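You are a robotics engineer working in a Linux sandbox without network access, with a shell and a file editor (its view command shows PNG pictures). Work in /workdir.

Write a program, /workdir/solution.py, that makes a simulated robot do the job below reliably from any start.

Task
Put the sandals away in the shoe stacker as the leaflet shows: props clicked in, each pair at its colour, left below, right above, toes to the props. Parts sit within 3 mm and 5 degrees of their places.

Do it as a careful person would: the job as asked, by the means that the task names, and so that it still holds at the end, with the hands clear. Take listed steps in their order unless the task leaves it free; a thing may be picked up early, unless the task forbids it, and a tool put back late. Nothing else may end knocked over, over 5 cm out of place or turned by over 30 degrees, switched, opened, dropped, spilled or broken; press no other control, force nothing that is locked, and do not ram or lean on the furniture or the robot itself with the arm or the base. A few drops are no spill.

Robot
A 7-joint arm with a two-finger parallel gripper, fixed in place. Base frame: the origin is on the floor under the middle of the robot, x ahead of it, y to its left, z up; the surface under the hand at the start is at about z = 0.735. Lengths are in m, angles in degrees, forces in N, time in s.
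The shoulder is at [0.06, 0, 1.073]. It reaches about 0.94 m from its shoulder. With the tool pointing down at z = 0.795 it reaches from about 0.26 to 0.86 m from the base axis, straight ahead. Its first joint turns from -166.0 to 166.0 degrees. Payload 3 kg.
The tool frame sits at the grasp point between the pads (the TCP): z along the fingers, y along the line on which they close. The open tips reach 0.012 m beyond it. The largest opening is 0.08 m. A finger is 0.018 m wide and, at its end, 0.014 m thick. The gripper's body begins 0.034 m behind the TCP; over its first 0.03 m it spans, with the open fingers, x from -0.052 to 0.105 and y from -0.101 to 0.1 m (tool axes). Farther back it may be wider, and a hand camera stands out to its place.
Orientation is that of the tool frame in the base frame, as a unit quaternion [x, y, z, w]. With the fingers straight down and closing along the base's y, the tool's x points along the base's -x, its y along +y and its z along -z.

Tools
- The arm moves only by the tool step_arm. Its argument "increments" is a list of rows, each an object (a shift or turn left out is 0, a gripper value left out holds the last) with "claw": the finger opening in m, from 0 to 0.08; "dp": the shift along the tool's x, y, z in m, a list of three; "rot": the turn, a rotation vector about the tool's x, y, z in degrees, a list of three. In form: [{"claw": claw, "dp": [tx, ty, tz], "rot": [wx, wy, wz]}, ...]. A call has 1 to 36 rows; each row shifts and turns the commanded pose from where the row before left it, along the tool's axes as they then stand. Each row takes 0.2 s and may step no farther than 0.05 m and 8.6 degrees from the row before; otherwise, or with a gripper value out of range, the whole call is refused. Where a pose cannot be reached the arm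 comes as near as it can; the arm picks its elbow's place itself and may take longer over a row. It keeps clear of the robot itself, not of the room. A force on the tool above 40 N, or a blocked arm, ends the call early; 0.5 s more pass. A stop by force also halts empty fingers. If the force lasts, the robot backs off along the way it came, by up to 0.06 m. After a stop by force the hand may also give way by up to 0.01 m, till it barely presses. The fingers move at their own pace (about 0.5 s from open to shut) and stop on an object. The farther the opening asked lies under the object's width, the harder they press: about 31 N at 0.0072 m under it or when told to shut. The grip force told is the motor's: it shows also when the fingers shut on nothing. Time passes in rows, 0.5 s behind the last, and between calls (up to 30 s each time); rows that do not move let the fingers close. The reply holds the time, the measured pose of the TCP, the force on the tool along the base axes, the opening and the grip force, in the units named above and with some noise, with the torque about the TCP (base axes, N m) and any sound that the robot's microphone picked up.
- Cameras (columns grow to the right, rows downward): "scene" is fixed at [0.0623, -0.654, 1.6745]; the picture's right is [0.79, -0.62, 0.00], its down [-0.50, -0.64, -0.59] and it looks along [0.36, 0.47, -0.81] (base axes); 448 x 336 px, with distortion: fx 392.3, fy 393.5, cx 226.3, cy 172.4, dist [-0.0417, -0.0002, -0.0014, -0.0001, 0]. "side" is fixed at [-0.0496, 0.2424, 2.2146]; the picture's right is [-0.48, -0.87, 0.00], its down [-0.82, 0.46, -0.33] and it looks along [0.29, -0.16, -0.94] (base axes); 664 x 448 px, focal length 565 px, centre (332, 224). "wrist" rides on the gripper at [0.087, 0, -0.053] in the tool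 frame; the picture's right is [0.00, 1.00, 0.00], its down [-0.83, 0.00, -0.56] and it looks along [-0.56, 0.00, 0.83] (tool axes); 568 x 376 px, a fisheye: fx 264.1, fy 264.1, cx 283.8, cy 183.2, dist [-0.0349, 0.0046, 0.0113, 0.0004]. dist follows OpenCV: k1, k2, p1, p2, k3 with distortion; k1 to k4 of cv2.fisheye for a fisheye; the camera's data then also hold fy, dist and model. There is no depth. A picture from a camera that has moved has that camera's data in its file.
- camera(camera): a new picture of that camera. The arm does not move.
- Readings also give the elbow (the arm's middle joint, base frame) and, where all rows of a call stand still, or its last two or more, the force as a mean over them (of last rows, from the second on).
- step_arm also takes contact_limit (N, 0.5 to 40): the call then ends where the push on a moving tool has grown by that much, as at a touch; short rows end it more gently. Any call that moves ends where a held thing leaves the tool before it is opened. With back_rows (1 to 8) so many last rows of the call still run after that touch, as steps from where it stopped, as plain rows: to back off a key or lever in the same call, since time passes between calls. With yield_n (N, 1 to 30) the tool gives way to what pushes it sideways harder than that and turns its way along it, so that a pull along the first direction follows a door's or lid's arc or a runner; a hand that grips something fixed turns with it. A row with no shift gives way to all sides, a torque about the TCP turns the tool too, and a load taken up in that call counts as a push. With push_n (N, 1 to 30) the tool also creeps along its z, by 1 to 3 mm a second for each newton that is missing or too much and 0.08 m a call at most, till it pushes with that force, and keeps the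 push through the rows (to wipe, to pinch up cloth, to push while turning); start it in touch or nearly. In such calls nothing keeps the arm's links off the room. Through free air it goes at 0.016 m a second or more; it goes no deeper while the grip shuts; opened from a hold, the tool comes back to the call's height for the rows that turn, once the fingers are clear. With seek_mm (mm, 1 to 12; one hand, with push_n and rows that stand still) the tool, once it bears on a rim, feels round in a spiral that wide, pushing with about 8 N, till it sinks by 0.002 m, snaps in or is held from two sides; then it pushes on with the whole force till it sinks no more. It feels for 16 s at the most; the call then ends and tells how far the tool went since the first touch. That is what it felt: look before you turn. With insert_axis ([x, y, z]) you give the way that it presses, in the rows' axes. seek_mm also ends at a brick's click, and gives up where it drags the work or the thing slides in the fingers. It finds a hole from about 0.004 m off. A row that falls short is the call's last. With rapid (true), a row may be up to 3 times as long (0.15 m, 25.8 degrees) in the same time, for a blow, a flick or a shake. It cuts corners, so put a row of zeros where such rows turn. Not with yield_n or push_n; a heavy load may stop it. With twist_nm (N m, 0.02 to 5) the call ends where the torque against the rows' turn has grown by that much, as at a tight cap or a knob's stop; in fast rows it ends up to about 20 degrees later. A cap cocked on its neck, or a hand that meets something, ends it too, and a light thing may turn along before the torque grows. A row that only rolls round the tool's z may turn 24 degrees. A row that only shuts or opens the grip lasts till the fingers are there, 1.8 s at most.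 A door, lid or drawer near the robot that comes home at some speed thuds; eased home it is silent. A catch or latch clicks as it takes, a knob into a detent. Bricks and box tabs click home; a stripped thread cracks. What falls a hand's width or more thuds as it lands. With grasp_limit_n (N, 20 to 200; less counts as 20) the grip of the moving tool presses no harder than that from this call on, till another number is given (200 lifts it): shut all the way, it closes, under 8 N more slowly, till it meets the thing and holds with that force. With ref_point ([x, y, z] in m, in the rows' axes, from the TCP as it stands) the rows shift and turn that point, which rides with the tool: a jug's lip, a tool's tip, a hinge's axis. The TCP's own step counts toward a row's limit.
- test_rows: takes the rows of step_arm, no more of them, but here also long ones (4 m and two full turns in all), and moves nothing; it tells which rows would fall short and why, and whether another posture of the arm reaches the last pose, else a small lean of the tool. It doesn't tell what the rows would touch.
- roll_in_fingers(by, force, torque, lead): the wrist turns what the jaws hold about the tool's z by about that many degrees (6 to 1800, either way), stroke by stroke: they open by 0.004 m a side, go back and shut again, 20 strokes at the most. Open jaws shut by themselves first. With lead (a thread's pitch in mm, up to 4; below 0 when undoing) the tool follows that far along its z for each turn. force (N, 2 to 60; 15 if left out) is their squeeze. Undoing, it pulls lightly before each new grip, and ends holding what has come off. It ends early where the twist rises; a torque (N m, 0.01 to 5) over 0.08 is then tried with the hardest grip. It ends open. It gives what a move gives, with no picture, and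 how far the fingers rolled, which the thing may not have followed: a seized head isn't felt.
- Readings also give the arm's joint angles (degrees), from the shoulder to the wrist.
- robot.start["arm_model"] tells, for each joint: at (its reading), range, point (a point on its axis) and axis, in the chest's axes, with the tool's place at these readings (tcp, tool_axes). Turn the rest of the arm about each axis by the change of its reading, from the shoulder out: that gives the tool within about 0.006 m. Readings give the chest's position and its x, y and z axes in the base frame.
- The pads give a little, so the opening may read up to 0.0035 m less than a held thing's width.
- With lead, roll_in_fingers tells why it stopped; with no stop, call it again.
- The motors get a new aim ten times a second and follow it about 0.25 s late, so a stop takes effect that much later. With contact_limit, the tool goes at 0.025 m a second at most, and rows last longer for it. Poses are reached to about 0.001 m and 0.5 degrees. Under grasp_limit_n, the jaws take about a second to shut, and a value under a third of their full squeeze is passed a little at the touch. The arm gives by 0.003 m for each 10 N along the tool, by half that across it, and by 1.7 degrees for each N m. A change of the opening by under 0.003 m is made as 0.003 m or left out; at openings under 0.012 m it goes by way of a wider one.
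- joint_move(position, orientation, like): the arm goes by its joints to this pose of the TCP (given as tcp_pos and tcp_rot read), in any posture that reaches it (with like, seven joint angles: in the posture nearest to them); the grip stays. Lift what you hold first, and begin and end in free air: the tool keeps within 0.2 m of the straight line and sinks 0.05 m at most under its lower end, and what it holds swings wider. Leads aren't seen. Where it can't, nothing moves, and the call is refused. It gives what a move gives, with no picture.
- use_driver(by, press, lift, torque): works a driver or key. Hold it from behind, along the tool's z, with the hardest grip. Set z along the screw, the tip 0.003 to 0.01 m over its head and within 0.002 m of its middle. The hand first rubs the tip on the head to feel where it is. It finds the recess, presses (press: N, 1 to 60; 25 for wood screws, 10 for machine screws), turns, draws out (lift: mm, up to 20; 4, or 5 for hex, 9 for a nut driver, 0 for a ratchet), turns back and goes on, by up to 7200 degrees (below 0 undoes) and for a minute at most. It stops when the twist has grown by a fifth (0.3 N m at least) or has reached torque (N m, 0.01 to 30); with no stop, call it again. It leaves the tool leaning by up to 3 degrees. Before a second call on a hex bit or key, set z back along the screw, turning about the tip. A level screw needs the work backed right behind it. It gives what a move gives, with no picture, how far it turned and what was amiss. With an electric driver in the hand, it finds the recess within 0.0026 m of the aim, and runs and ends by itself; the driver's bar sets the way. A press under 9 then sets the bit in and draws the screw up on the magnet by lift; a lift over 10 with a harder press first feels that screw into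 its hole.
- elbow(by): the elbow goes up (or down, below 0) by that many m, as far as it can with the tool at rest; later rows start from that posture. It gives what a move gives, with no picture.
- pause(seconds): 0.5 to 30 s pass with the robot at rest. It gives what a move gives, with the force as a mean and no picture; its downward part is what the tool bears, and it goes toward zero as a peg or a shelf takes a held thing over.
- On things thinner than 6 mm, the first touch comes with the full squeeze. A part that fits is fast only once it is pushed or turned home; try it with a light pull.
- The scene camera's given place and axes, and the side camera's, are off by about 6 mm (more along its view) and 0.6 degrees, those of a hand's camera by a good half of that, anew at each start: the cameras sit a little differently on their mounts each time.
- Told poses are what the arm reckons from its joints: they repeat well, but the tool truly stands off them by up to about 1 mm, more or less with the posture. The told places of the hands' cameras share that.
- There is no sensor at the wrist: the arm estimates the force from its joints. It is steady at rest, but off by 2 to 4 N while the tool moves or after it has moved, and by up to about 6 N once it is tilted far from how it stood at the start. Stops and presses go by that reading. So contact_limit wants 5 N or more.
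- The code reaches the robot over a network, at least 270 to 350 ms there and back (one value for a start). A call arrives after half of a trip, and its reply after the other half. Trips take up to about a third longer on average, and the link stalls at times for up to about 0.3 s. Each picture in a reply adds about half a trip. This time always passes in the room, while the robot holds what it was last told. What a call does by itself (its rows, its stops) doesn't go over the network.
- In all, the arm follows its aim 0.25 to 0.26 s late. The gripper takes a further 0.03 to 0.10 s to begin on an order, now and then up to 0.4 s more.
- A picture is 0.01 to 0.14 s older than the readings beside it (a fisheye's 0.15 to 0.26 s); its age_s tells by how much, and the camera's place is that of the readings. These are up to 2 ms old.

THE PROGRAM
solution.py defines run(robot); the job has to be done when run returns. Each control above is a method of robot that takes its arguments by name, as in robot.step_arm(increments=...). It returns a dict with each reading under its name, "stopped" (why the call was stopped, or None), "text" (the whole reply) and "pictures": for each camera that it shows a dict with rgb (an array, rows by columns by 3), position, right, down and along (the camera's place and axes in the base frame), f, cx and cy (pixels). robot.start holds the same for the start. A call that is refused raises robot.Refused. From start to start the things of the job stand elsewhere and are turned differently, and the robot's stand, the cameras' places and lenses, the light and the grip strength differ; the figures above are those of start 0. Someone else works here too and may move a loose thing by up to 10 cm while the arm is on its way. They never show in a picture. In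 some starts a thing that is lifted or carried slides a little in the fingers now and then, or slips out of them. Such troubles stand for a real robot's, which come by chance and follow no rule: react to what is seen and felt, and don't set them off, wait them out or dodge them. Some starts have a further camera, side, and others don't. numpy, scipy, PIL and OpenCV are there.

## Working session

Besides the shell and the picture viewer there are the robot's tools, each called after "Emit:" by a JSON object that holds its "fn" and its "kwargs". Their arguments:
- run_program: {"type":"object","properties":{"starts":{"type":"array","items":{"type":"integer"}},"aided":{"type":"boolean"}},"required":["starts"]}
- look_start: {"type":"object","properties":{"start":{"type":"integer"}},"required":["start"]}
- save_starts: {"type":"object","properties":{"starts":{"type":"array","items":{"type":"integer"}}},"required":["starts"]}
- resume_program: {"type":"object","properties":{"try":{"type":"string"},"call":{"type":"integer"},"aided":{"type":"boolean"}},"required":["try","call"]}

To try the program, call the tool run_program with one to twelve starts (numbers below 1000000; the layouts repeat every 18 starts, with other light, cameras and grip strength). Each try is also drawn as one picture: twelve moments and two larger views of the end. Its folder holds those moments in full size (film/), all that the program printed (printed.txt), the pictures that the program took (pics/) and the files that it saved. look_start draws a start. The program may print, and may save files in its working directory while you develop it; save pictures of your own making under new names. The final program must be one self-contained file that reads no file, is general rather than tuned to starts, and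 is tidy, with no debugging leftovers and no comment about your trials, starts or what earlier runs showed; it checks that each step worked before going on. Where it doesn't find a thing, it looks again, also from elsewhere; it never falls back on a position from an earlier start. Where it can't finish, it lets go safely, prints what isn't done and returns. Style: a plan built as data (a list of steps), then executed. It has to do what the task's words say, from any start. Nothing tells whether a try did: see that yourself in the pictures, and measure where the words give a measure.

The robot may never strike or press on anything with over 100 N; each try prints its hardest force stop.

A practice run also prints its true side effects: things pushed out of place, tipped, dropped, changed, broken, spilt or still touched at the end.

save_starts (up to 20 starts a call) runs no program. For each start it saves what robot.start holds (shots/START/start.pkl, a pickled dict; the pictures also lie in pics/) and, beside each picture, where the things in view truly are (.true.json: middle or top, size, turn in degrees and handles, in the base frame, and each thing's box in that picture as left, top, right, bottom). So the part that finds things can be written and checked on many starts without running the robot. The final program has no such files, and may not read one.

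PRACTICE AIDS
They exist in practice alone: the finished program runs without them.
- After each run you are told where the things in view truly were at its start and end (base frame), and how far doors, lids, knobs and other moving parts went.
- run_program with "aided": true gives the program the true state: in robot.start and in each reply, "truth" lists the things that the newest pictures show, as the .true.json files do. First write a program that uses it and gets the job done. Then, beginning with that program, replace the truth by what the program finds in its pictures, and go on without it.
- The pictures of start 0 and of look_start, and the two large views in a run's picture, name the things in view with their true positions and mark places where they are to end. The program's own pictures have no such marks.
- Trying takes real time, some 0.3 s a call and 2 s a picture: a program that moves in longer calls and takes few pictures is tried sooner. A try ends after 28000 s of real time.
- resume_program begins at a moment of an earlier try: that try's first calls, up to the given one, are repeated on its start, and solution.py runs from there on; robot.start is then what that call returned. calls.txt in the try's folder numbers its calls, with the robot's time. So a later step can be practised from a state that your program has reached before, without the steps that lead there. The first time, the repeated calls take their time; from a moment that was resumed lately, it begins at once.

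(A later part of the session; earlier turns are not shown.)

View /workdir/v/s0_side.png

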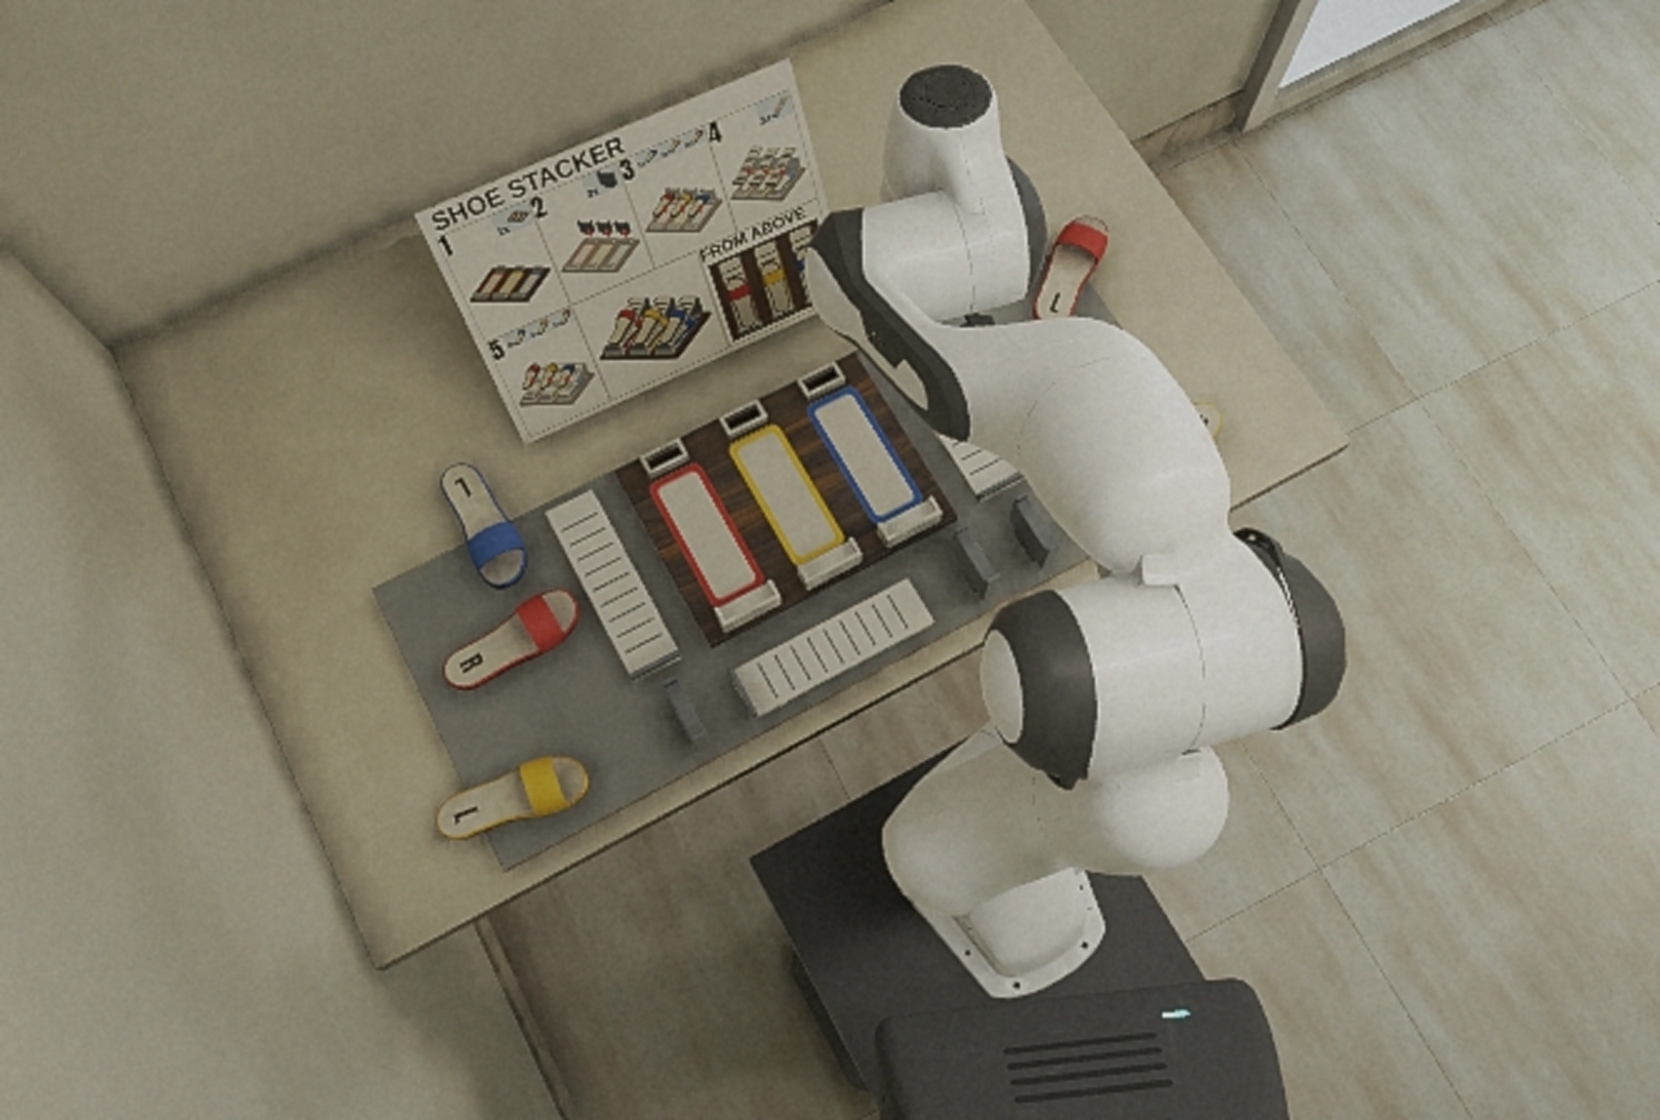

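View /workdir/v/s0_wrist.png

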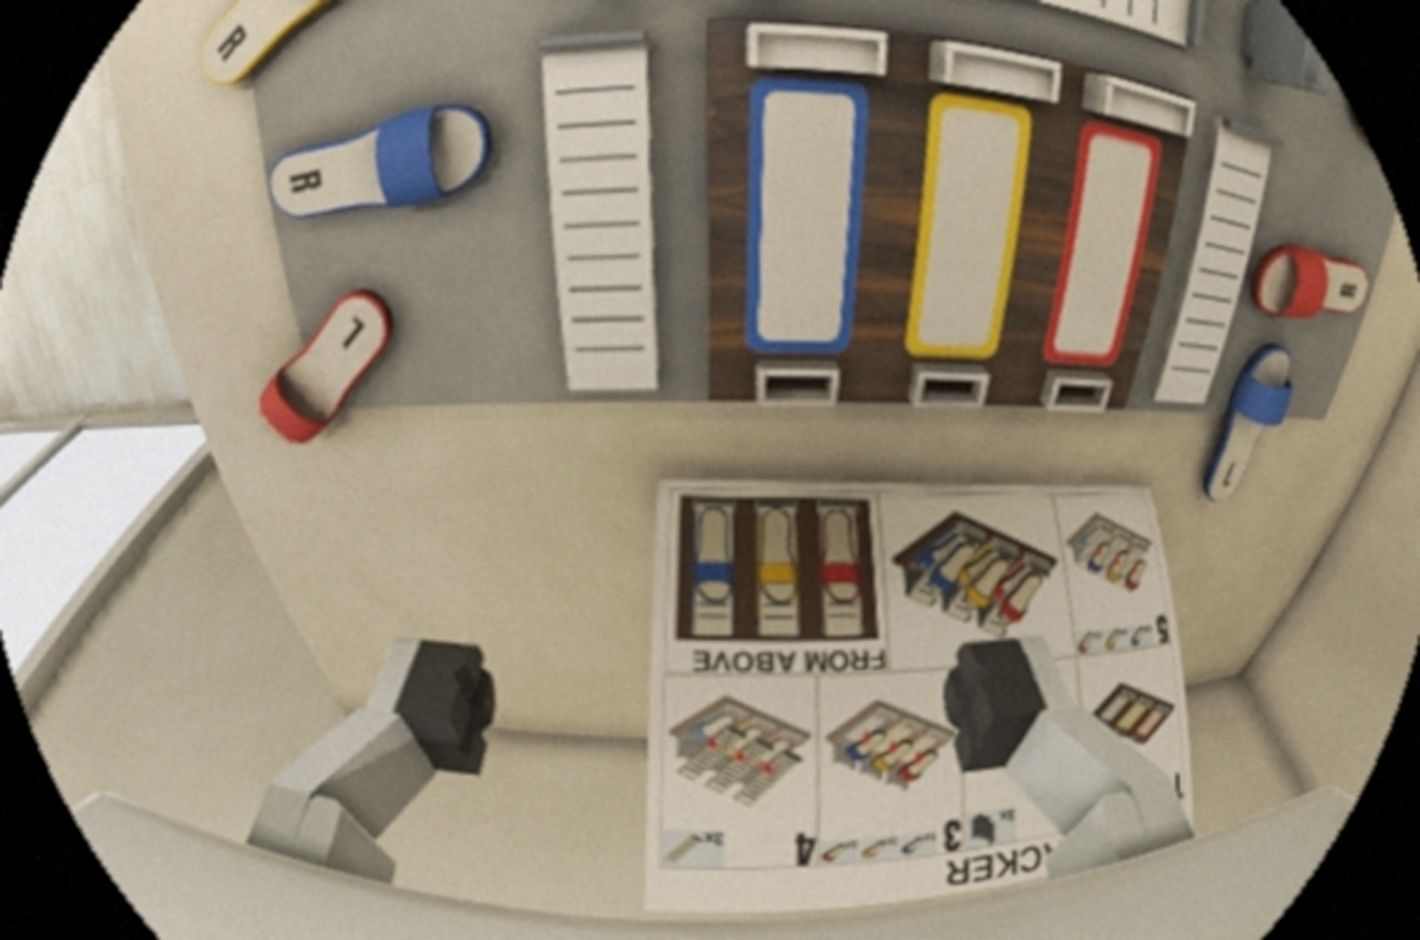

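View /workdir/v/s0_scene.png

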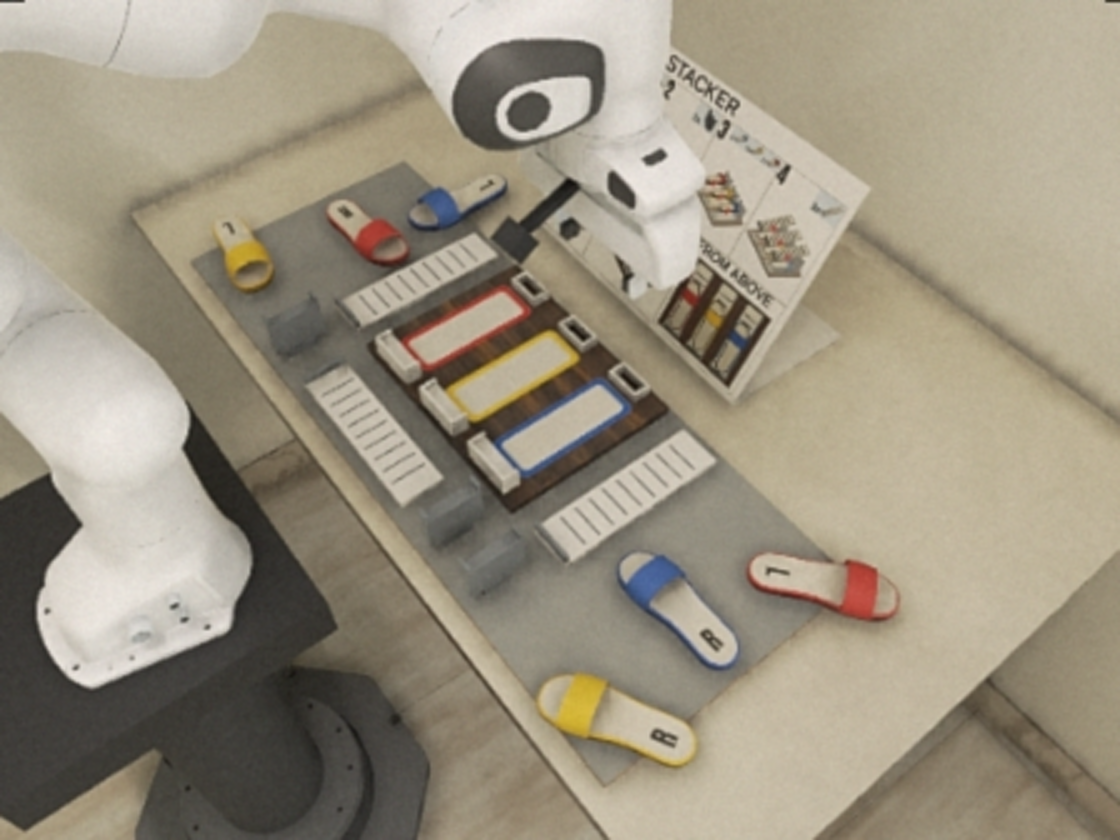

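```bash
cd /workdir; python3 -c "
import cv2,numpy as np
ims=[cv2.resize(cv2.imread(f'shots/{s}/pics/000_side.png'),(498,336),interpolation=cv2.INTER_AREA) for s in range(1,17)]
cv2.imwrite('v/m_side.png',np.vstack([np.hstack(ims[i:i+4]) for i in range(0,16,4)]))
ims=[cv2.resize(cv2.imread(f'shots/{s}/pics/000_wrist.png'),(498,330),interpolation=cv2.INTER_AREA) for s in range(1,17)]
cv2.imwrite('v/m_wrist.png',np.vstack([np.hstack(ims[i:i+4]) for i in range(0,16,4)]))
"
```

```text
(no output)
```

View /workdir/v/m_side.png

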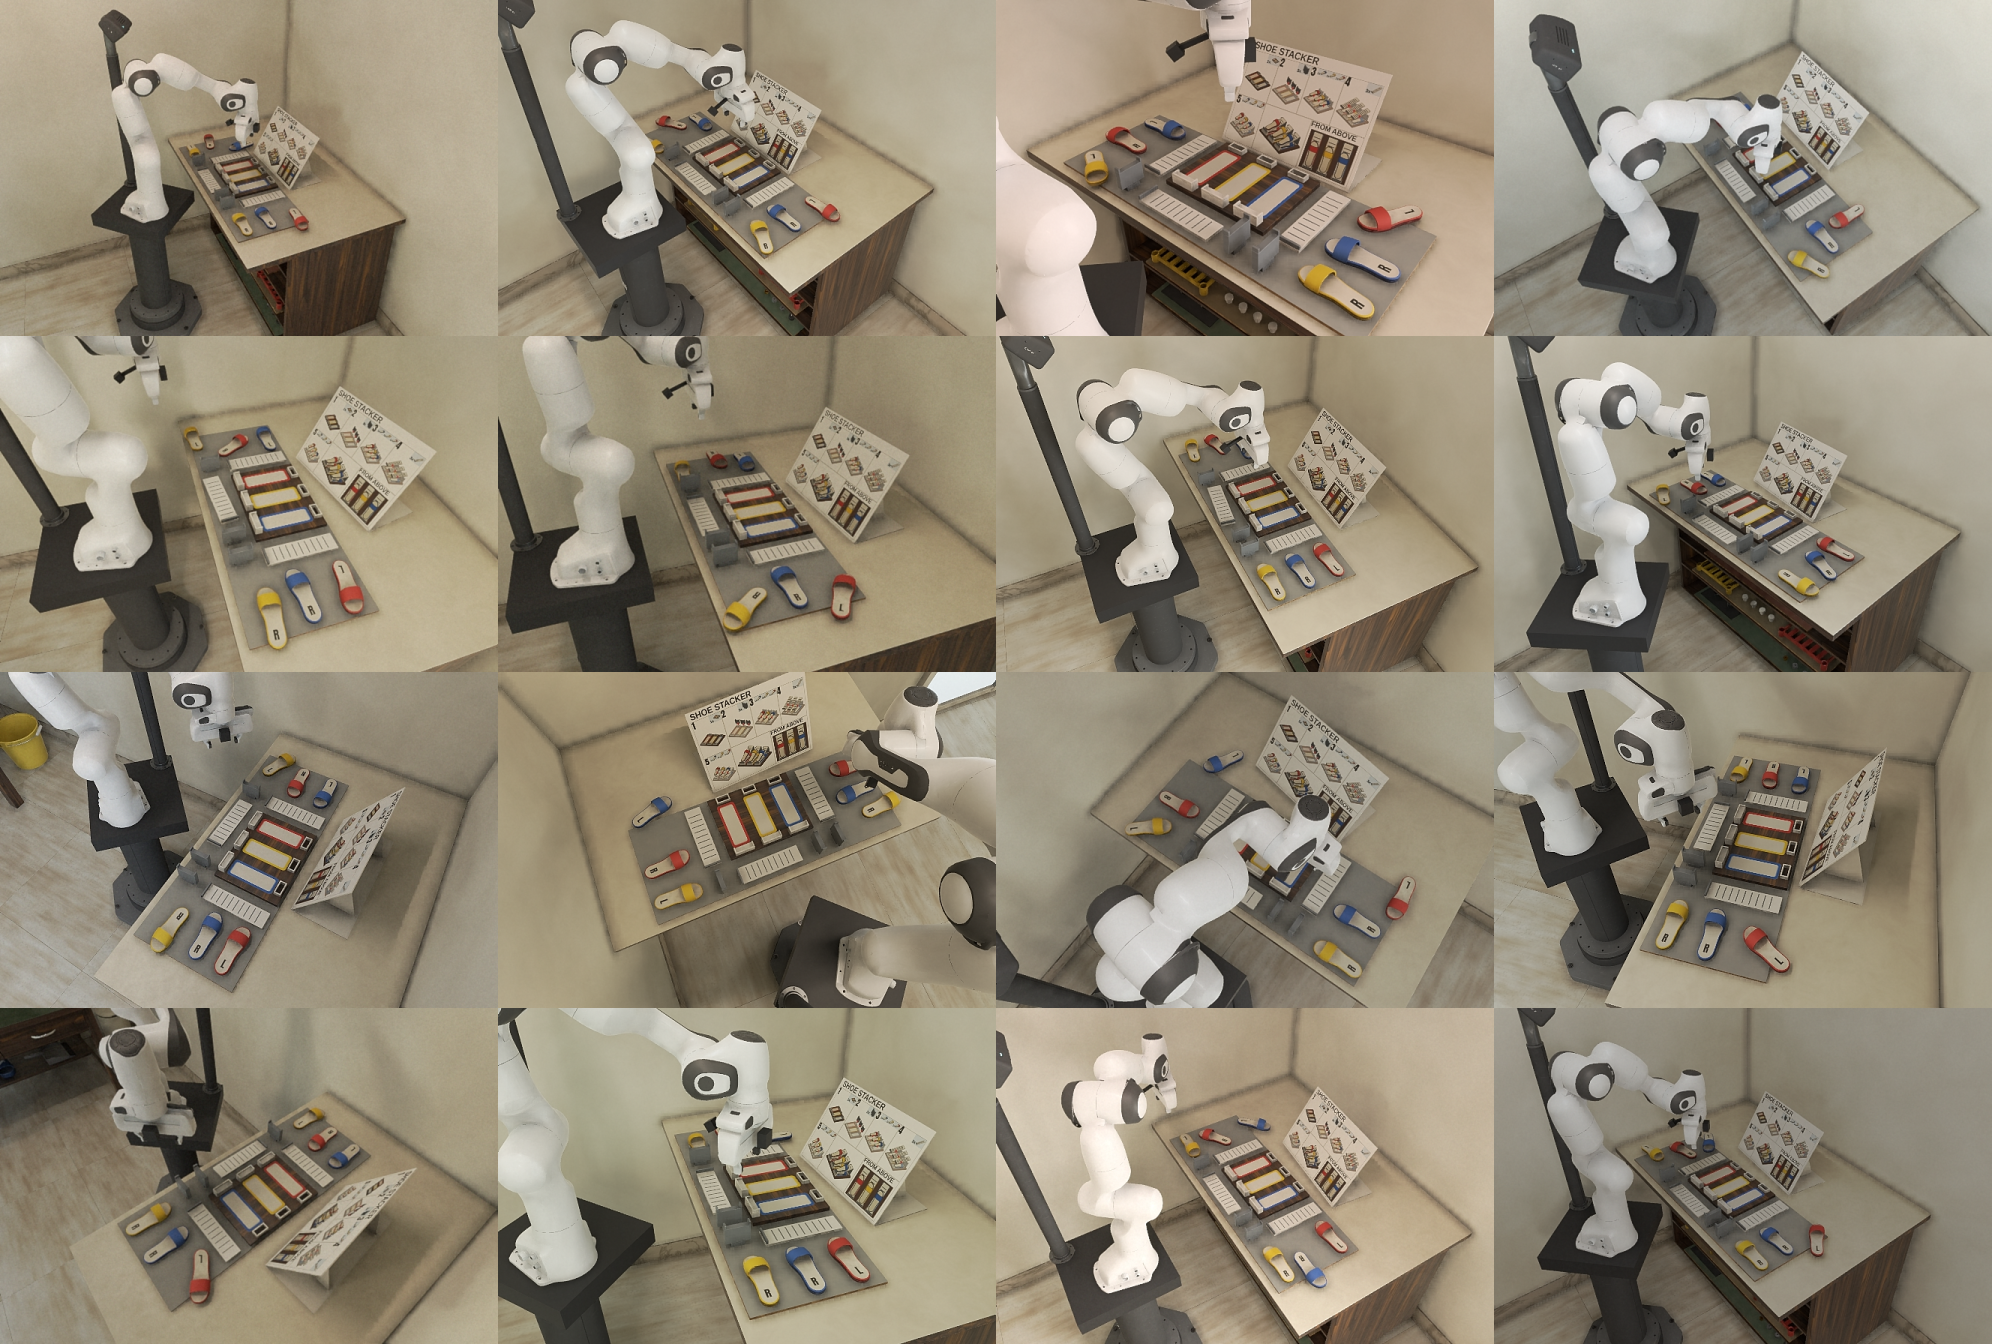

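View /workdir/v/m_wrist.png

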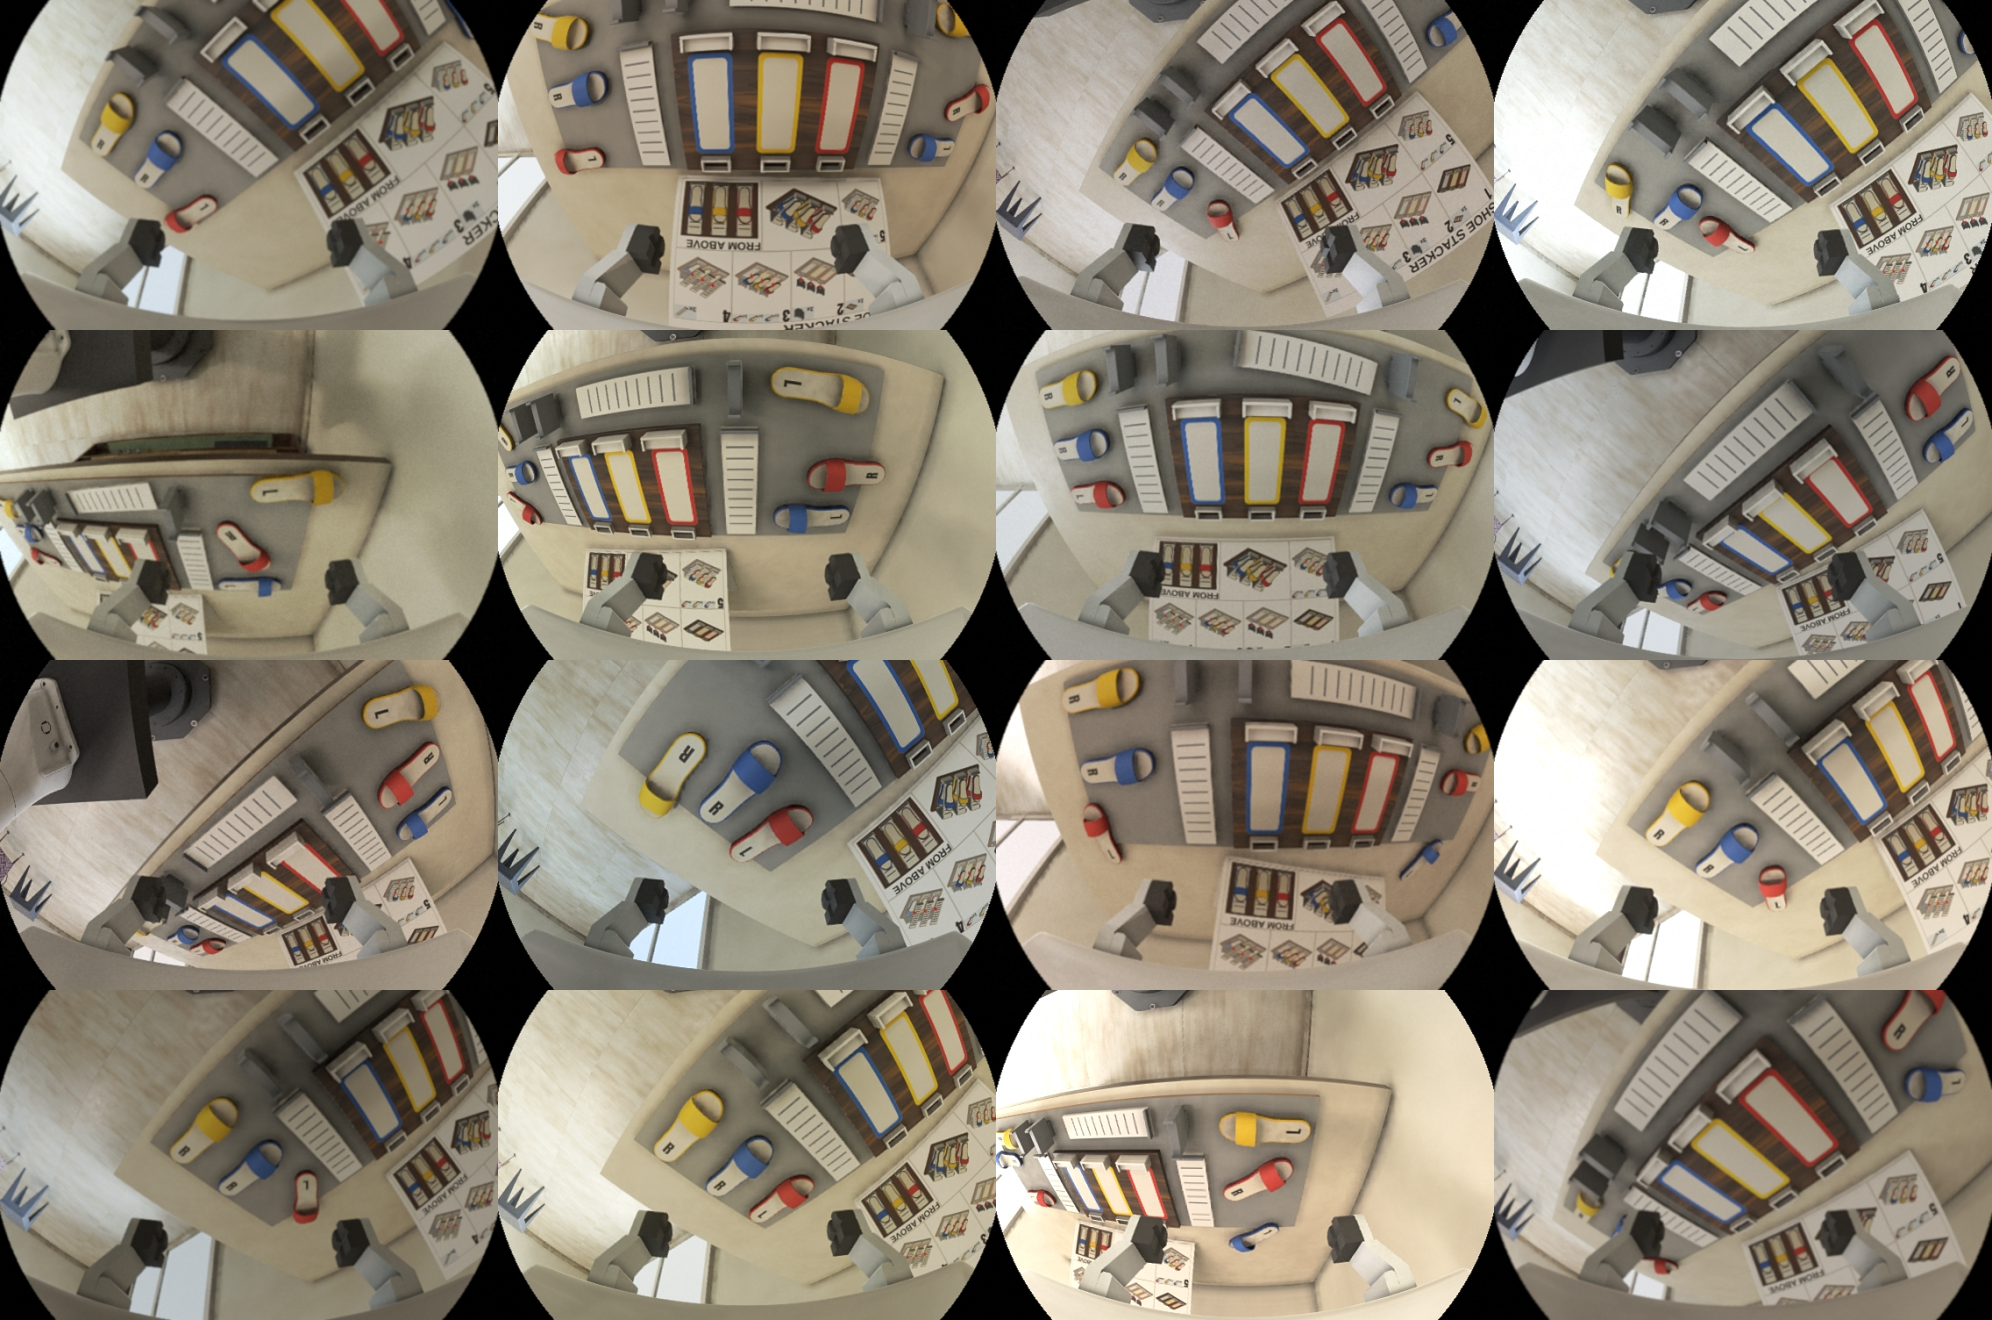

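```bash
cd /workdir; cat > lib0.py <<'E'
import numpy as np, pickle
from scipy.spatial.transform import Rotation as Rot
def down(yaw, pitch=0.0):
    # tool z down, tool -x heading at yaw; pitch tips the fingers toward the heading
    return Rot.from_euler('z', yaw, degrees=True).as_matrix() @ Rot.from_euler('y', -pitch, degrees=True).as_matrix() @ np.diag([-1.,1,-1])
CAMP=np.array([0.087,0,-0.053])
class Arm:
    def __init__(s, robot):
        s.r=robot; s.last=robot.start
        s.p=np.array(robot.start['tcp_pos']); s.R=Rot.from_quat(robot.start['tcp_rot']).as_matrix()
    def rows(s,p,R,step=0.045,ang=8,claw=None):
        rv=Rot.from_matrix(s.R.T@R).as_rotvec()
        n=int(max(1,np.ceil(np.linalg.norm(p-s.p)/step),np.ceil(np.degrees(np.linalg.norm(rv))/ang)))
        out=[];Rc=s.R
        for i in range(n):
            row={'dp':(Rc.T@(p-s.p)/n).tolist(),'rot':np.degrees(rv/n).tolist()}
            if claw is not None: row['claw']=claw
            out.append(row); Rc=Rc@Rot.from_rotvec(rv/n).as_matrix()
        return out
    def go(s,p,R=None,step=0.045,ang=8,claw=None,**kw):
        p=np.array(p,float); R=s.R if R is None else R
        rows=s.rows(p,R,step,ang,claw)
        for i in range(0,len(rows),36):
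            s.last=s.r.step_arm(increments=rows[i:i+36],**kw)
        s.p=np.array(s.last['tcp_pos']); s.R=Rot.from_quat(s.last['tcp_rot']).as_matrix()
        print('go',p.round(4),'err',((s.p-p)*1000).round(1),np.degrees(Rot.from_matrix(s.R@R.T).as_rotvec()).round(2),s.last['stopped'],s.last['ft_force'],s.last['joint angles'],list(s.last.get('pictures',{})))
        return s.last
    def camat(s,c,R):
        return s.go(np.array(c)-R@CAMP,R)
E
cat lib0.py > solution.py; cat >> solution.py <<'E'
def run(robot):
    a=Arm(robot); shots=[]
    def snap():
        r=robot.camera(camera='wrist'); shots.append(r)
    # leaflet close-ups
    a.go([0.5,0,1.07],down(0))
    print(a.last['text'])
    for y in (0.12,0.0,-0.12):
        a.camat([0.60,y,1.0],down(0,30)); snap()
    for y in (-0.12,0.0,0.12):
        a.camat([0.57,y,0.92],down(0,30)); snap()
    a.go([0.5,0,1.0],down(0))
    # base
    a.camat([0.50,-0.008,0.92],down(0,0)); snap()
    a.camat([0.50,-0.008,0.92],down(0,-30)); snap()
    a.camat([0.59,-0.008,0.90],down(0,-30)); snap()
    a.camat([0.40,-0.008,0.90],down(0,-30)); snap()
    a.camat([0.32,-0.008,0.90],down(0,0)); snap()
    a.camat([0.42,-0.10,0.90],down(90,0)); snap()
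    a.camat([0.58,-0.10,0.90],down(90,0)); snap()
    a.go([0.4,0.1,1.0],down(90))
    a.camat([0.317,0.08,0.92],down(90,0)); snap()
    a.camat([0.317,0.204,0.95],down(90,-30)); snap()
    a.camat([0.317,0.09,0.86],down(90,25)); snap()
    a.go([0.4,0.1,1.0],down(0))
    pickle.dump(shots,open('shots.pkl','wb'))
    print(shots[0]['text'])
E
```

```text
(no output)
```

Emit:
{"fn": "run_program", "kwargs": {"starts": [0], "aided": true}}

```text
start 0: the program ran to its end; ended at 50 s after 36 calls; force stops 0; side effects: none; picture: runs/002_start0/film.png
truly, at the start (base frame, m): red beach sandal middle [0.586, -0.439, 0.763], turned -51.0 degrees; stacker deck middle [0.497, 0.208, 0.753], turned -90.0 degrees; red beach sandal middle [0.489, 0.331, 0.763], turned -87.0 degrees; yellow beach sandal middle [0.334, 0.402, 0.763], turned -98.0 degrees; stacker deck middle [0.317, 0.032, 0.753], turned 180.0 degrees; yellow beach sandal middle [0.32, -0.418, 0.763], turned 118.0 degrees; blue beach sandal middle [0.628, 0.303, 0.763], turned -178.0 degrees; stacker deck middle [0.497, -0.224, 0.753], turned -90.0 degrees; blue beach sandal middle [0.447, -0.366, 0.763], turned 91.0 degrees; deck prop middle [0.317, 0.204, 0.78], turned 0.0 degrees; deck prop middle [0.317, -0.143, 0.78], turned 0.0 degrees; deck prop middle [0.317, -0.218, 0.78], turned 0.0 degrees; stacker base middle [0.497, -0.008, 0.763], turned -90.0 degrees; grey work board middle [0.447, -0.008, 0.739], turned -90.0 degrees; stacker leaflet middle [0.789, 0.008, 0.868], turned -92.0 degrees
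truly, at the end (base frame, m): red beach sandal middle [0.586, -0.439, 0.763], turned -51.0 degrees; stacker deck middle [0.497, 0.208, 0.753], turned -90.0 degrees; red beach sandal middle [0.489, 0.331, 0.763], turned -87.0 degrees; yellow beach sandal middle [0.334, 0.402, 0.763], turned -98.0 degrees; stacker deck middle [0.317, 0.032, 0.753], turned 180.0 degrees; yellow beach sandal middle [0.32, -0.418, 0.763], turned 118.0 degrees; blue beach sandal middle [0.628, 0.303, 0.763], turned -178.0 degrees; stacker deck middle [0.497, -0.224, 0.753], turned -90.0 degrees; blue beach sandal middle [0.447, -0.366, 0.763], turned 91.0 degrees; deck prop middle [0.317, 0.204, 0.78], turned 0.0 degrees; deck prop middle [0.317, -0.143, 0.78], turned 0.0 degrees; deck prop middle [0.317, -0.218, 0.78], turned 0.0 degrees; stacker base middle [0.497, -0.008, 0.763], turned -90.0 degrees; grey work board middle [0.447, -0.008, 0.739], turned -90.0 degrees; stacker leaflet middle [0.789, 0.008, 0.868], turned -92.0 degrees
 -12.8, 123.9, -10.6, 13.1, 20.8] []
go [0.7018 0.     0.9976] err [1.1 0.8 0.7] [0.13 0.09 0.39] None [0.3, -1.0, -0.2] [5.8, 12.0, -5.3, 126.3, 5.1, 11.9, -4.2] []
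go [ 0.7018 -0.12    0.9976] err [-1.1  1.5 -0.5] [-0.22  0.45 -0.06] None [0.8, -1.1, 0.5] [-9.1, 13.4, -0.5, 123.4, 18.2, 14.5, -26.0] []
go [ 0.6718 -0.12    0.9176] err [ 0.8 -1.7 -0. ] [-0.19 -0.27 -0.17] None [-0.1, -0.9, 0.7] [-18.2, 19.4, 10.5, 129.0, 30.6, 2.1, -39.5] []
go [0.6718 0.     0.9176] err [-0.3  0.9  0.2] [ 0.22 -0.02  0.06] None [0.6, -1.1, 0.4] [9.3, 17.9, -5.8, 132.5, 23.2, -0.3, -18.9] []
go [0.6718 0.12   0.9176] err [ 0.4 -0.9 -0.1] [ 0.17 -0.02 -0.19] None [0.1, -2.9, 0.5] [39.9, 21.6, -25.9, 130.2, 17.1, 1.5, 1.2] []
go [0.5 0.  1. ] err [0.2 0.2 1.1] [-0.11 -0.23  0.46] None [0.3, 0.0, 0.2] [45.3, -18.2, -44.9, 143.9, -16.8, 50.3, 12.3] []
go [ 0.587 -0.008  0.867] err [-0.1 -1.1 -0.7] [ 0.    0.34 -0.11] None [0.5, -1.3, 0.0] [42.0, 21.5, -41.7, 130.9, 24.8, 35.6, -18.2] []
go [ 0.5488 -0.008   0.8306] err [-0.1  0.2 -0. ] [-0.14 -0.34 -0.08] None [1.2, -0.2, -0.1] [36.5, 35.2, -39.1, 115.0, 21.1, 69.5, -16.2] []
go [ 0.6388 -0.008   0.8106] err [ 0.2  0.  -0.5] [ 0.22  0.27 -0.06] None [1.3, 0.0, -0.1] [26.4, 49.7, -33.6, 90.5, 23.5, 79.1, -15.4] []
go [ 0.4488 -0.008   0.8106] err [-0.5  0.4 -0.2] [ 0.22  0.02 -0.06] None [1.7, 1.5, 0.1] [42.7, 25.2, -41.7, 135.8, 19.4, 57.7, -15.9] []
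go [ 0.407 -0.008  0.847] err [-0.   0.1 -0.3] [-0.23 -0.34  0.11] None [0.6, -1.0, -0.3] [48.8, -5.7, -54.1, 165.5, -15.5, 18.1, 9.5] []
go [ 0.42  -0.013  0.847] err [ 0.5 -0.3  0.4] [-0.16  0.32  0.32] None [1.2, -0.8, 0.0] [69.0, -6.1, -75.4, 162.6, -18.1, 20.2, -79.5] []
go [ 0.58  -0.013  0.847] err [-0.4 -0.6 -1.3] [ 0.16  0.49 -0.32] None [0.6, -1.4, 1.1] [46.4, 26.1, -45.7, 131.4, 33.8, 35.0, -114.7] []
go [0.4 0.1 1. ] err [-0.4 -0.4 -1.3] [-0.24 -0.57 -0.32] None [1.3, -1.1, -0.8] [54.4, -36.7, -39.3, 158.1, -28.1, 54.8, -51.6] []
go [0.317 0.167 0.867] err [-1.1  0.5  1.3] [-0.16  0.    0.16] None [0.7, -0.8, 1.2] [63.5, -18.0, -38.6, 171.9, -27.6, 24.9, -38.5] []
go [0.317  0.2528 0.8606] err [ 0.  -0.2  0.2] [ 0.26 -0.1  -0.06] None [-0.2, -0.1, -0.6] [74.9, 5.2, -23.0, 147.2, -20.0, 53.8, -22.8] []
go [0.317  0.1912 0.8487] err [-0.8  0.3 -0.7] [ 0.16 -0.04  0.16] None [0.9, -1.0, 0.8] [102.9, -22.4, -71.5, 173.9, 44.8, 0.5, -104.6] []
go [0.4 0.1 1. ] err [1.7 0.6 0.1] [-0.23  0.34 -0.34] None [1.0, -0.4, -0.2] [-4.9, -30.5, 22.1, 158.0, 13.9, 51.8, 6.0] []
taken
```

```bash
cd /workdir; ls runs/002_start0 runs/002_start0/pics | head -70; head -30 runs/002_start0/printed.txt; cat > undist.py <<'E'
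import numpy as np, cv2
def rect(p, f=500, size=(1000,750), flip=True):
    K=np.array([[p['f'],0,p['cx']],[0,p['fy'],p['cy']],[0,0,1]])
    P=np.array([[f,0,size[0]/2],[0,f,size[1]/2],[0,0,1]])
    m1,m2=cv2.fisheye.initUndistortRectifyMap(K,np.array(p['dist'][:4]),np.eye(3),P,size,cv2.CV_32FC1)
    im=cv2.remap(p['rgb'][...,::-1].copy(),m1,m2,cv2.INTER_CUBIC)
    return im[::-1,::-1].copy() if flip else im
E
python3 -c "
import pickle,cv2,numpy as np
S=pickle.load(open('runs/002_start0/shots.pkl','rb'))
print(S[0].keys())
ims=[cv2.resize(s['pictures']['wrist']['rgb'][::-1,::-1,::-1][60:,60:-60],None,fx=2,fy=2,interpolation=cv2.INTER_CUBIC) for s in S]
cv2.imwrite('v/a.png',np.vstack([np.hstack([ims[0],ims[2]]),np.hstack([ims[5],ims[3]])]))
"
```

```text
runs/002_start0:
calls.txt
film
film.png
pics
printed.txt
shots.pkl
solution.py

runs/002_start0/pics:
000_scene.json
000_scene.png
000_side.json
000_side.png
000_wrist.json
000_wrist.png
003_wrist.json
003_wrist.png
006_wrist.json
006_wrist.png
008_wrist.json
008_wrist.png
011_wrist.json
011_wrist.png
013_wrist.json
013_wrist.png
015_wrist.json
015_wrist.png
019_wrist.json
019_wrist.png
021_wrist.json
021_wrist.png
024_wrist.json
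024_wrist.png
026_wrist.json
026_wrist.png
028_wrist.json
028_wrist.png
031_wrist.json
031_wrist.png
034_wrist.json
034_wrist.png
037_wrist.json
037_wrist.png
040_wrist.json
040_wrist.png
042_wrist.json
042_wrist.png
go [0.5  0.   1.07] err [-0.5  0.2 -0.2] [-0.23  0.11 -0.11] None [1.5, -0.8, 0.0] [17.1, -19.2, -16.0, 138.6, -6.2, 60.2, 5.1] []
time: 1.6
tcp_pos: [0.4995, 0.0002, 1.0698]
tcp_rot: [0.001, 1.0, -0.002, -0.001]
ft_force: [1.5, -0.8, 0.0]
moment: [0.04, 0.12, -0.01]
grip_width: 0.0799
grasp_force: 0.0
joint angles: [17.1, -19.2, -16.0, 138.6, -6.2, 60.2, 5.1]
elbow: [0.039, -0.03, 1.3968]
joints allow a turn about the tool's z of: [120.0, -250.0]
chest position: [-0.0, 0.0001, 1.073]
chest axes: [[1.0, 0.0, 0.0], [0.0, 1.0, 0.0001], [0.0, -0.0001, 1.0]]
go [0.7018 0.12   0.9976] err [-0.  -0.3  1.6] [ 0.25 -0.38 -0.05] None [-0.6, -0.9, -0.2] [22.7, 13.6, -12.8, 123.9, -10.6, 13.1, 20.8] []
go [0.7018 0.     0.9976] err [1.1 0.8 0.7] [0.13 0.09 0.39] None [0.3, -1.0, -0.2] [5.8, 12.0, -5.3, 126.3, 5.1, 11.9, -4.2] []
go [ 0.7018 -0.12    0.9976] err [-1.1  1.5 -0.5] [-0.22  0.45 -0.06] None [0.8, -1.1, 0.5] [-9.1, 13.4, -0.5, 123.4, 18.2, 14.5, -26.0] []
go [ 0.6718 -0.12    0.9176] err [ 0.8 -1.7 -0. ] [-0.19 -0.27 -0.17] None [-0.1, -0.9, 0.7] [-18.2, 19.4, 10.5, 129.0, 30.6, 2.1, -39.5] []
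go [0.6718 0.     0.9176] err [-0.3  0.9  0.2] [ 0.22 -0.02  0.06] None [0.6, -1.1, 0.4] [9.3, 17.9, -5.8, 132.5, 23.2, -0.3, -18.9] []
go [0.6718 0.12   0.9176] err [ 0.4 -0.9 -0.1] [ 0.17 -0.02 -0.19] None [0.1, -2.9, 0.5] [39.9, 21.6, -25.9, 130.2, 17.1, 1.5, 1.2] []
go [0.5 0.  1. ] err [0.2 0.2 1.1] [-0.11 -0.23  0.46] None [0.3, 0.0, 0.2] [45.3, -18.2, -44.9, 143.9, -16.8, 50.3, 12.3] []
go [ 0.587 -0.008  0.867] err [-0.1 -1.1 -0.7] [ 0.    0.34 -0.11] None [0.5, -1.3, 0.0] [42.0, 21.5, -41.7, 130.9, 24.8, 35.6, -18.2] []
go [ 0.5488 -0.008   0.8306] err [-0.1  0.2 -0. ] [-0.14 -0.34 -0.08] None [1.2, -0.2, -0.1] [36.5, 35.2, -39.1, 115.0, 21.1, 69.5, -16.2] []
go [ 0.6388 -0.008   0.8106] err [ 0.2  0.  -0.5] [ 0.22  0.27 -0.06] None [1.3, 0.0, -0.1] [26.4, 49.7, -33.6, 90.5, 23.5, 79.1, -15.4] []
go [ 0.4488 -0.008   0.8106] err [-0.5  0.4 -0.2] [ 0.22  0.02 -0.06] None [1.7, 1.5, 0.1] [42.7, 25.2, -41.7, 135.8, 19.4, 57.7, -15.9] []
go [ 0.407 -0.008  0.847] err [-0.   0.1 -0.3] [-0.23 -0.34  0.11] None [0.6, -1.0, -0.3] [48.8, -5.7, -54.1, 165.5, -15.5, 18.1, 9.5] []
go [ 0.42  -0.013  0.847] err [ 0.5 -0.3  0.4] [-0.16  0.32  0.32] None [1.2, -0.8, 0.0] [69.0, -6.1, -75.4, 162.6, -18.1, 20.2, -79.5] []
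go [ 0.58  -0.013  0.847] err [-0.4 -0.6 -1.3] [ 0.16  0.49 -0.32] None [0.6, -1.4, 1.1] [46.4, 26.1, -45.7, 131.4, 33.8, 35.0, -114.7] []
go [0.4 0.1 1. ] err [-0.4 -0.4 -1.3] [-0.24 -0.57 -0.32] None [1.3, -1.1, -0.8] [54.4, -36.7, -39.3, 158.1, -28.1, 54.8, -51.6] []
go [0.317 0.167 0.867] err [-1.1  0.5  1.3] [-0.16  0.    0.16] None [0.7, -0.8, 1.2] [63.5, -18.0, -38.6, 171.9, -27.6, 24.9, -38.5] []
go [0.317  0.2528 0.8606] err [ 0.  -0.2  0.2] [ 0.26 -0.1  -0.06] None [-0.2, -0.1, -0.6] [74.9, 5.2, -23.0, 147.2, -20.0, 53.8, -22.8] []
dict_keys(['stopped', 'text', 'taken', 'truth', 'pictures'])
```

View /workdir/v/a.png

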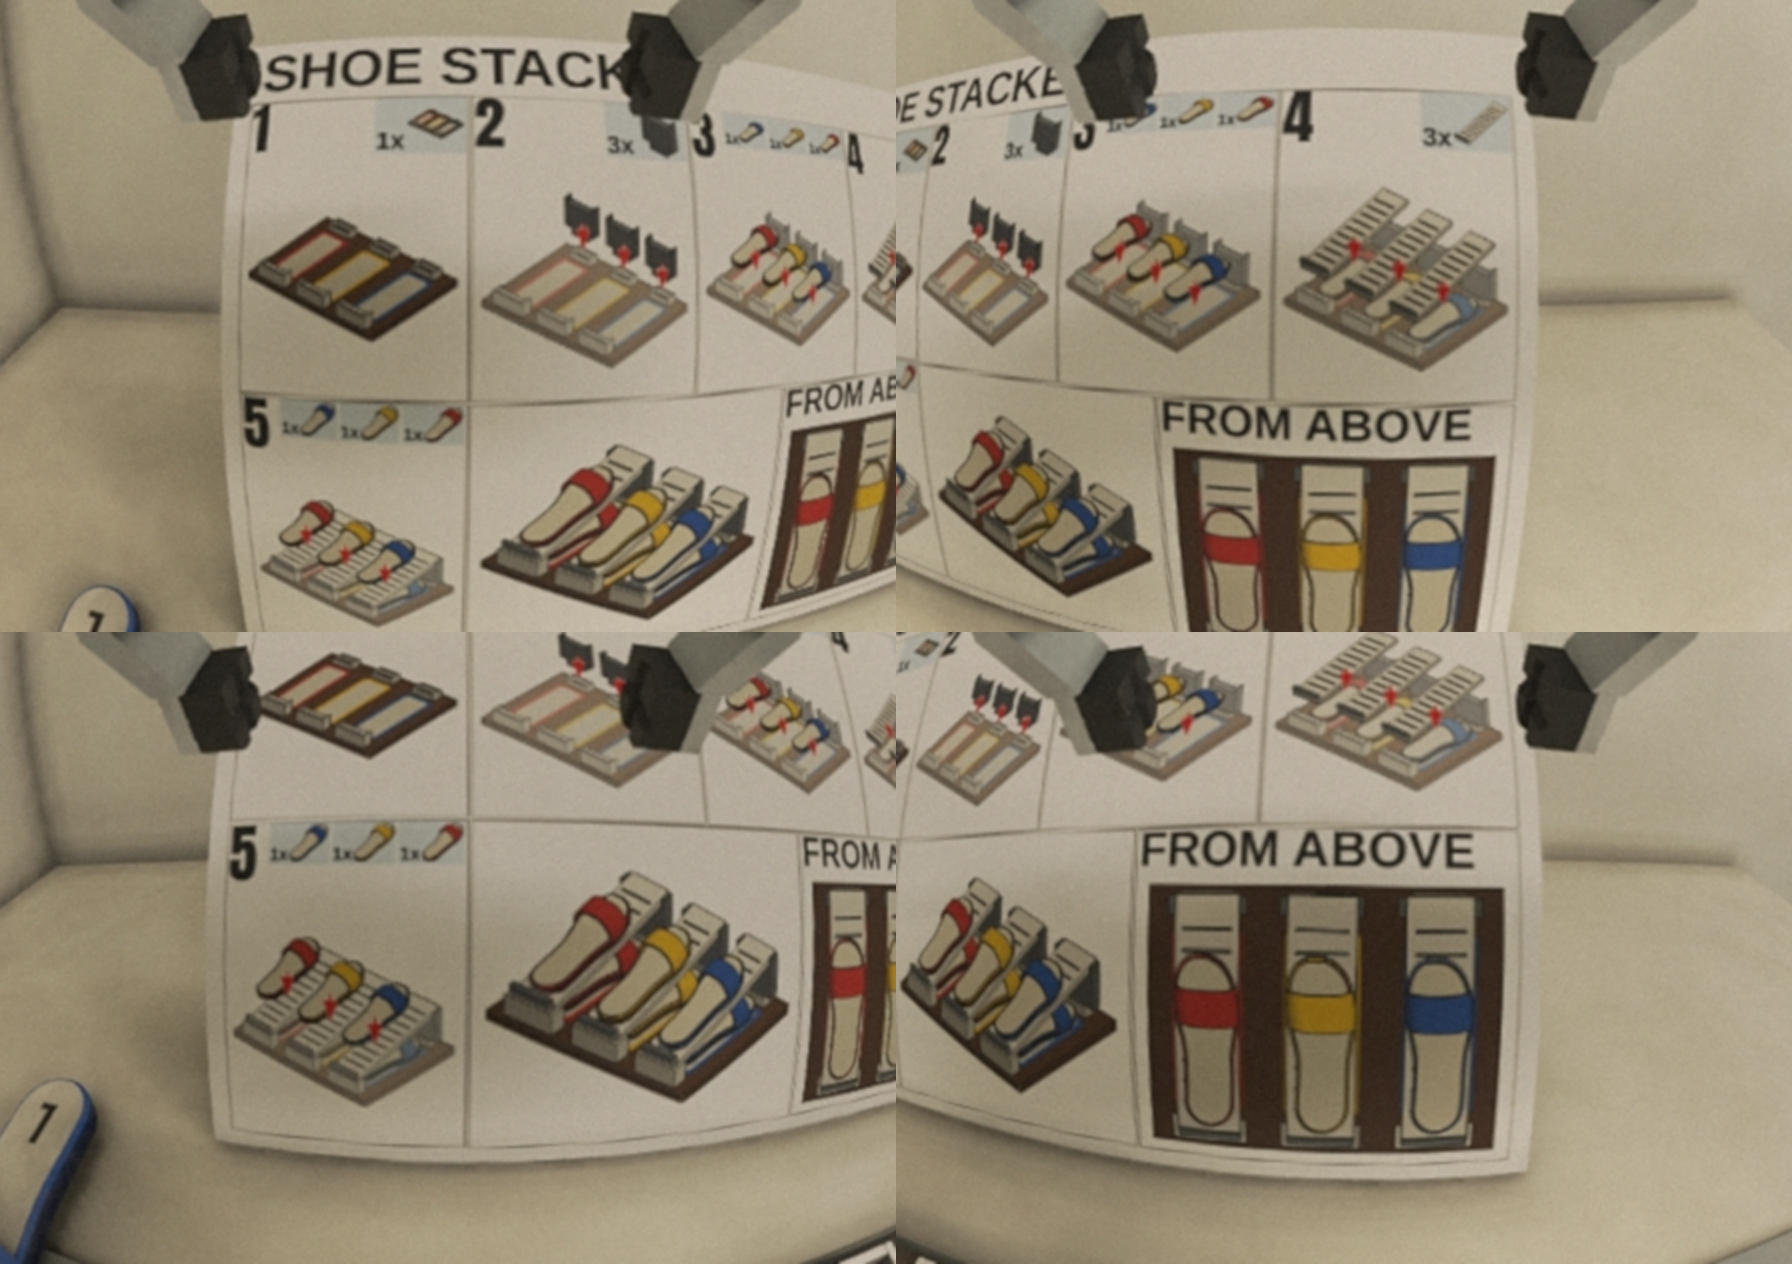

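```bash
cd /workdir; python3 -c "
import pickle,cv2,numpy as np
S=pickle.load(open('runs/002_start0/shots.pkl','rb'))
ims=[cv2.resize(s['pictures']['wrist']['rgb'][::-1,::-1,::-1][60:,60:-60],None,fx=2,fy=2,interpolation=cv2.INTER_CUBIC) for s in S]
cv2.imwrite('v/a.png',np.vstack([np.hstack([ims[8],ims[9]]),np.hstack([ims[10],ims[11]])]))
cv2.imwrite('v/b.png',np.vstack([np.hstack([ims[12],ims[13]]),np.hstack([ims[14],ims[15]])]))
print(S[9]['truth'][:3])
"
```

```text
[{'name': 'red beach sandal', 'centre': [0.586, -0.439, 0.763], 'size': [0.16, 0.059, 0.04], 'yaw': -51.0, 'tilt': 0, 'foot_top_z': [0.743, 0.783]}, {'name': 'stacker deck', 'centre': [0.497, 0.208, 0.753], 'size': [0.058, 0.222, 0.021], 'yaw': -90.0, 'tilt': 0, 'foot_top_z': [0.743, 0.764]}, {'name': 'red beach sandal', 'centre': [0.489, 0.331, 0.763], 'size': [0.16, 0.059, 0.04], 'yaw': -87.0, 'tilt': 0, 'foot_top_z': [0.743, 0.783]}]
```

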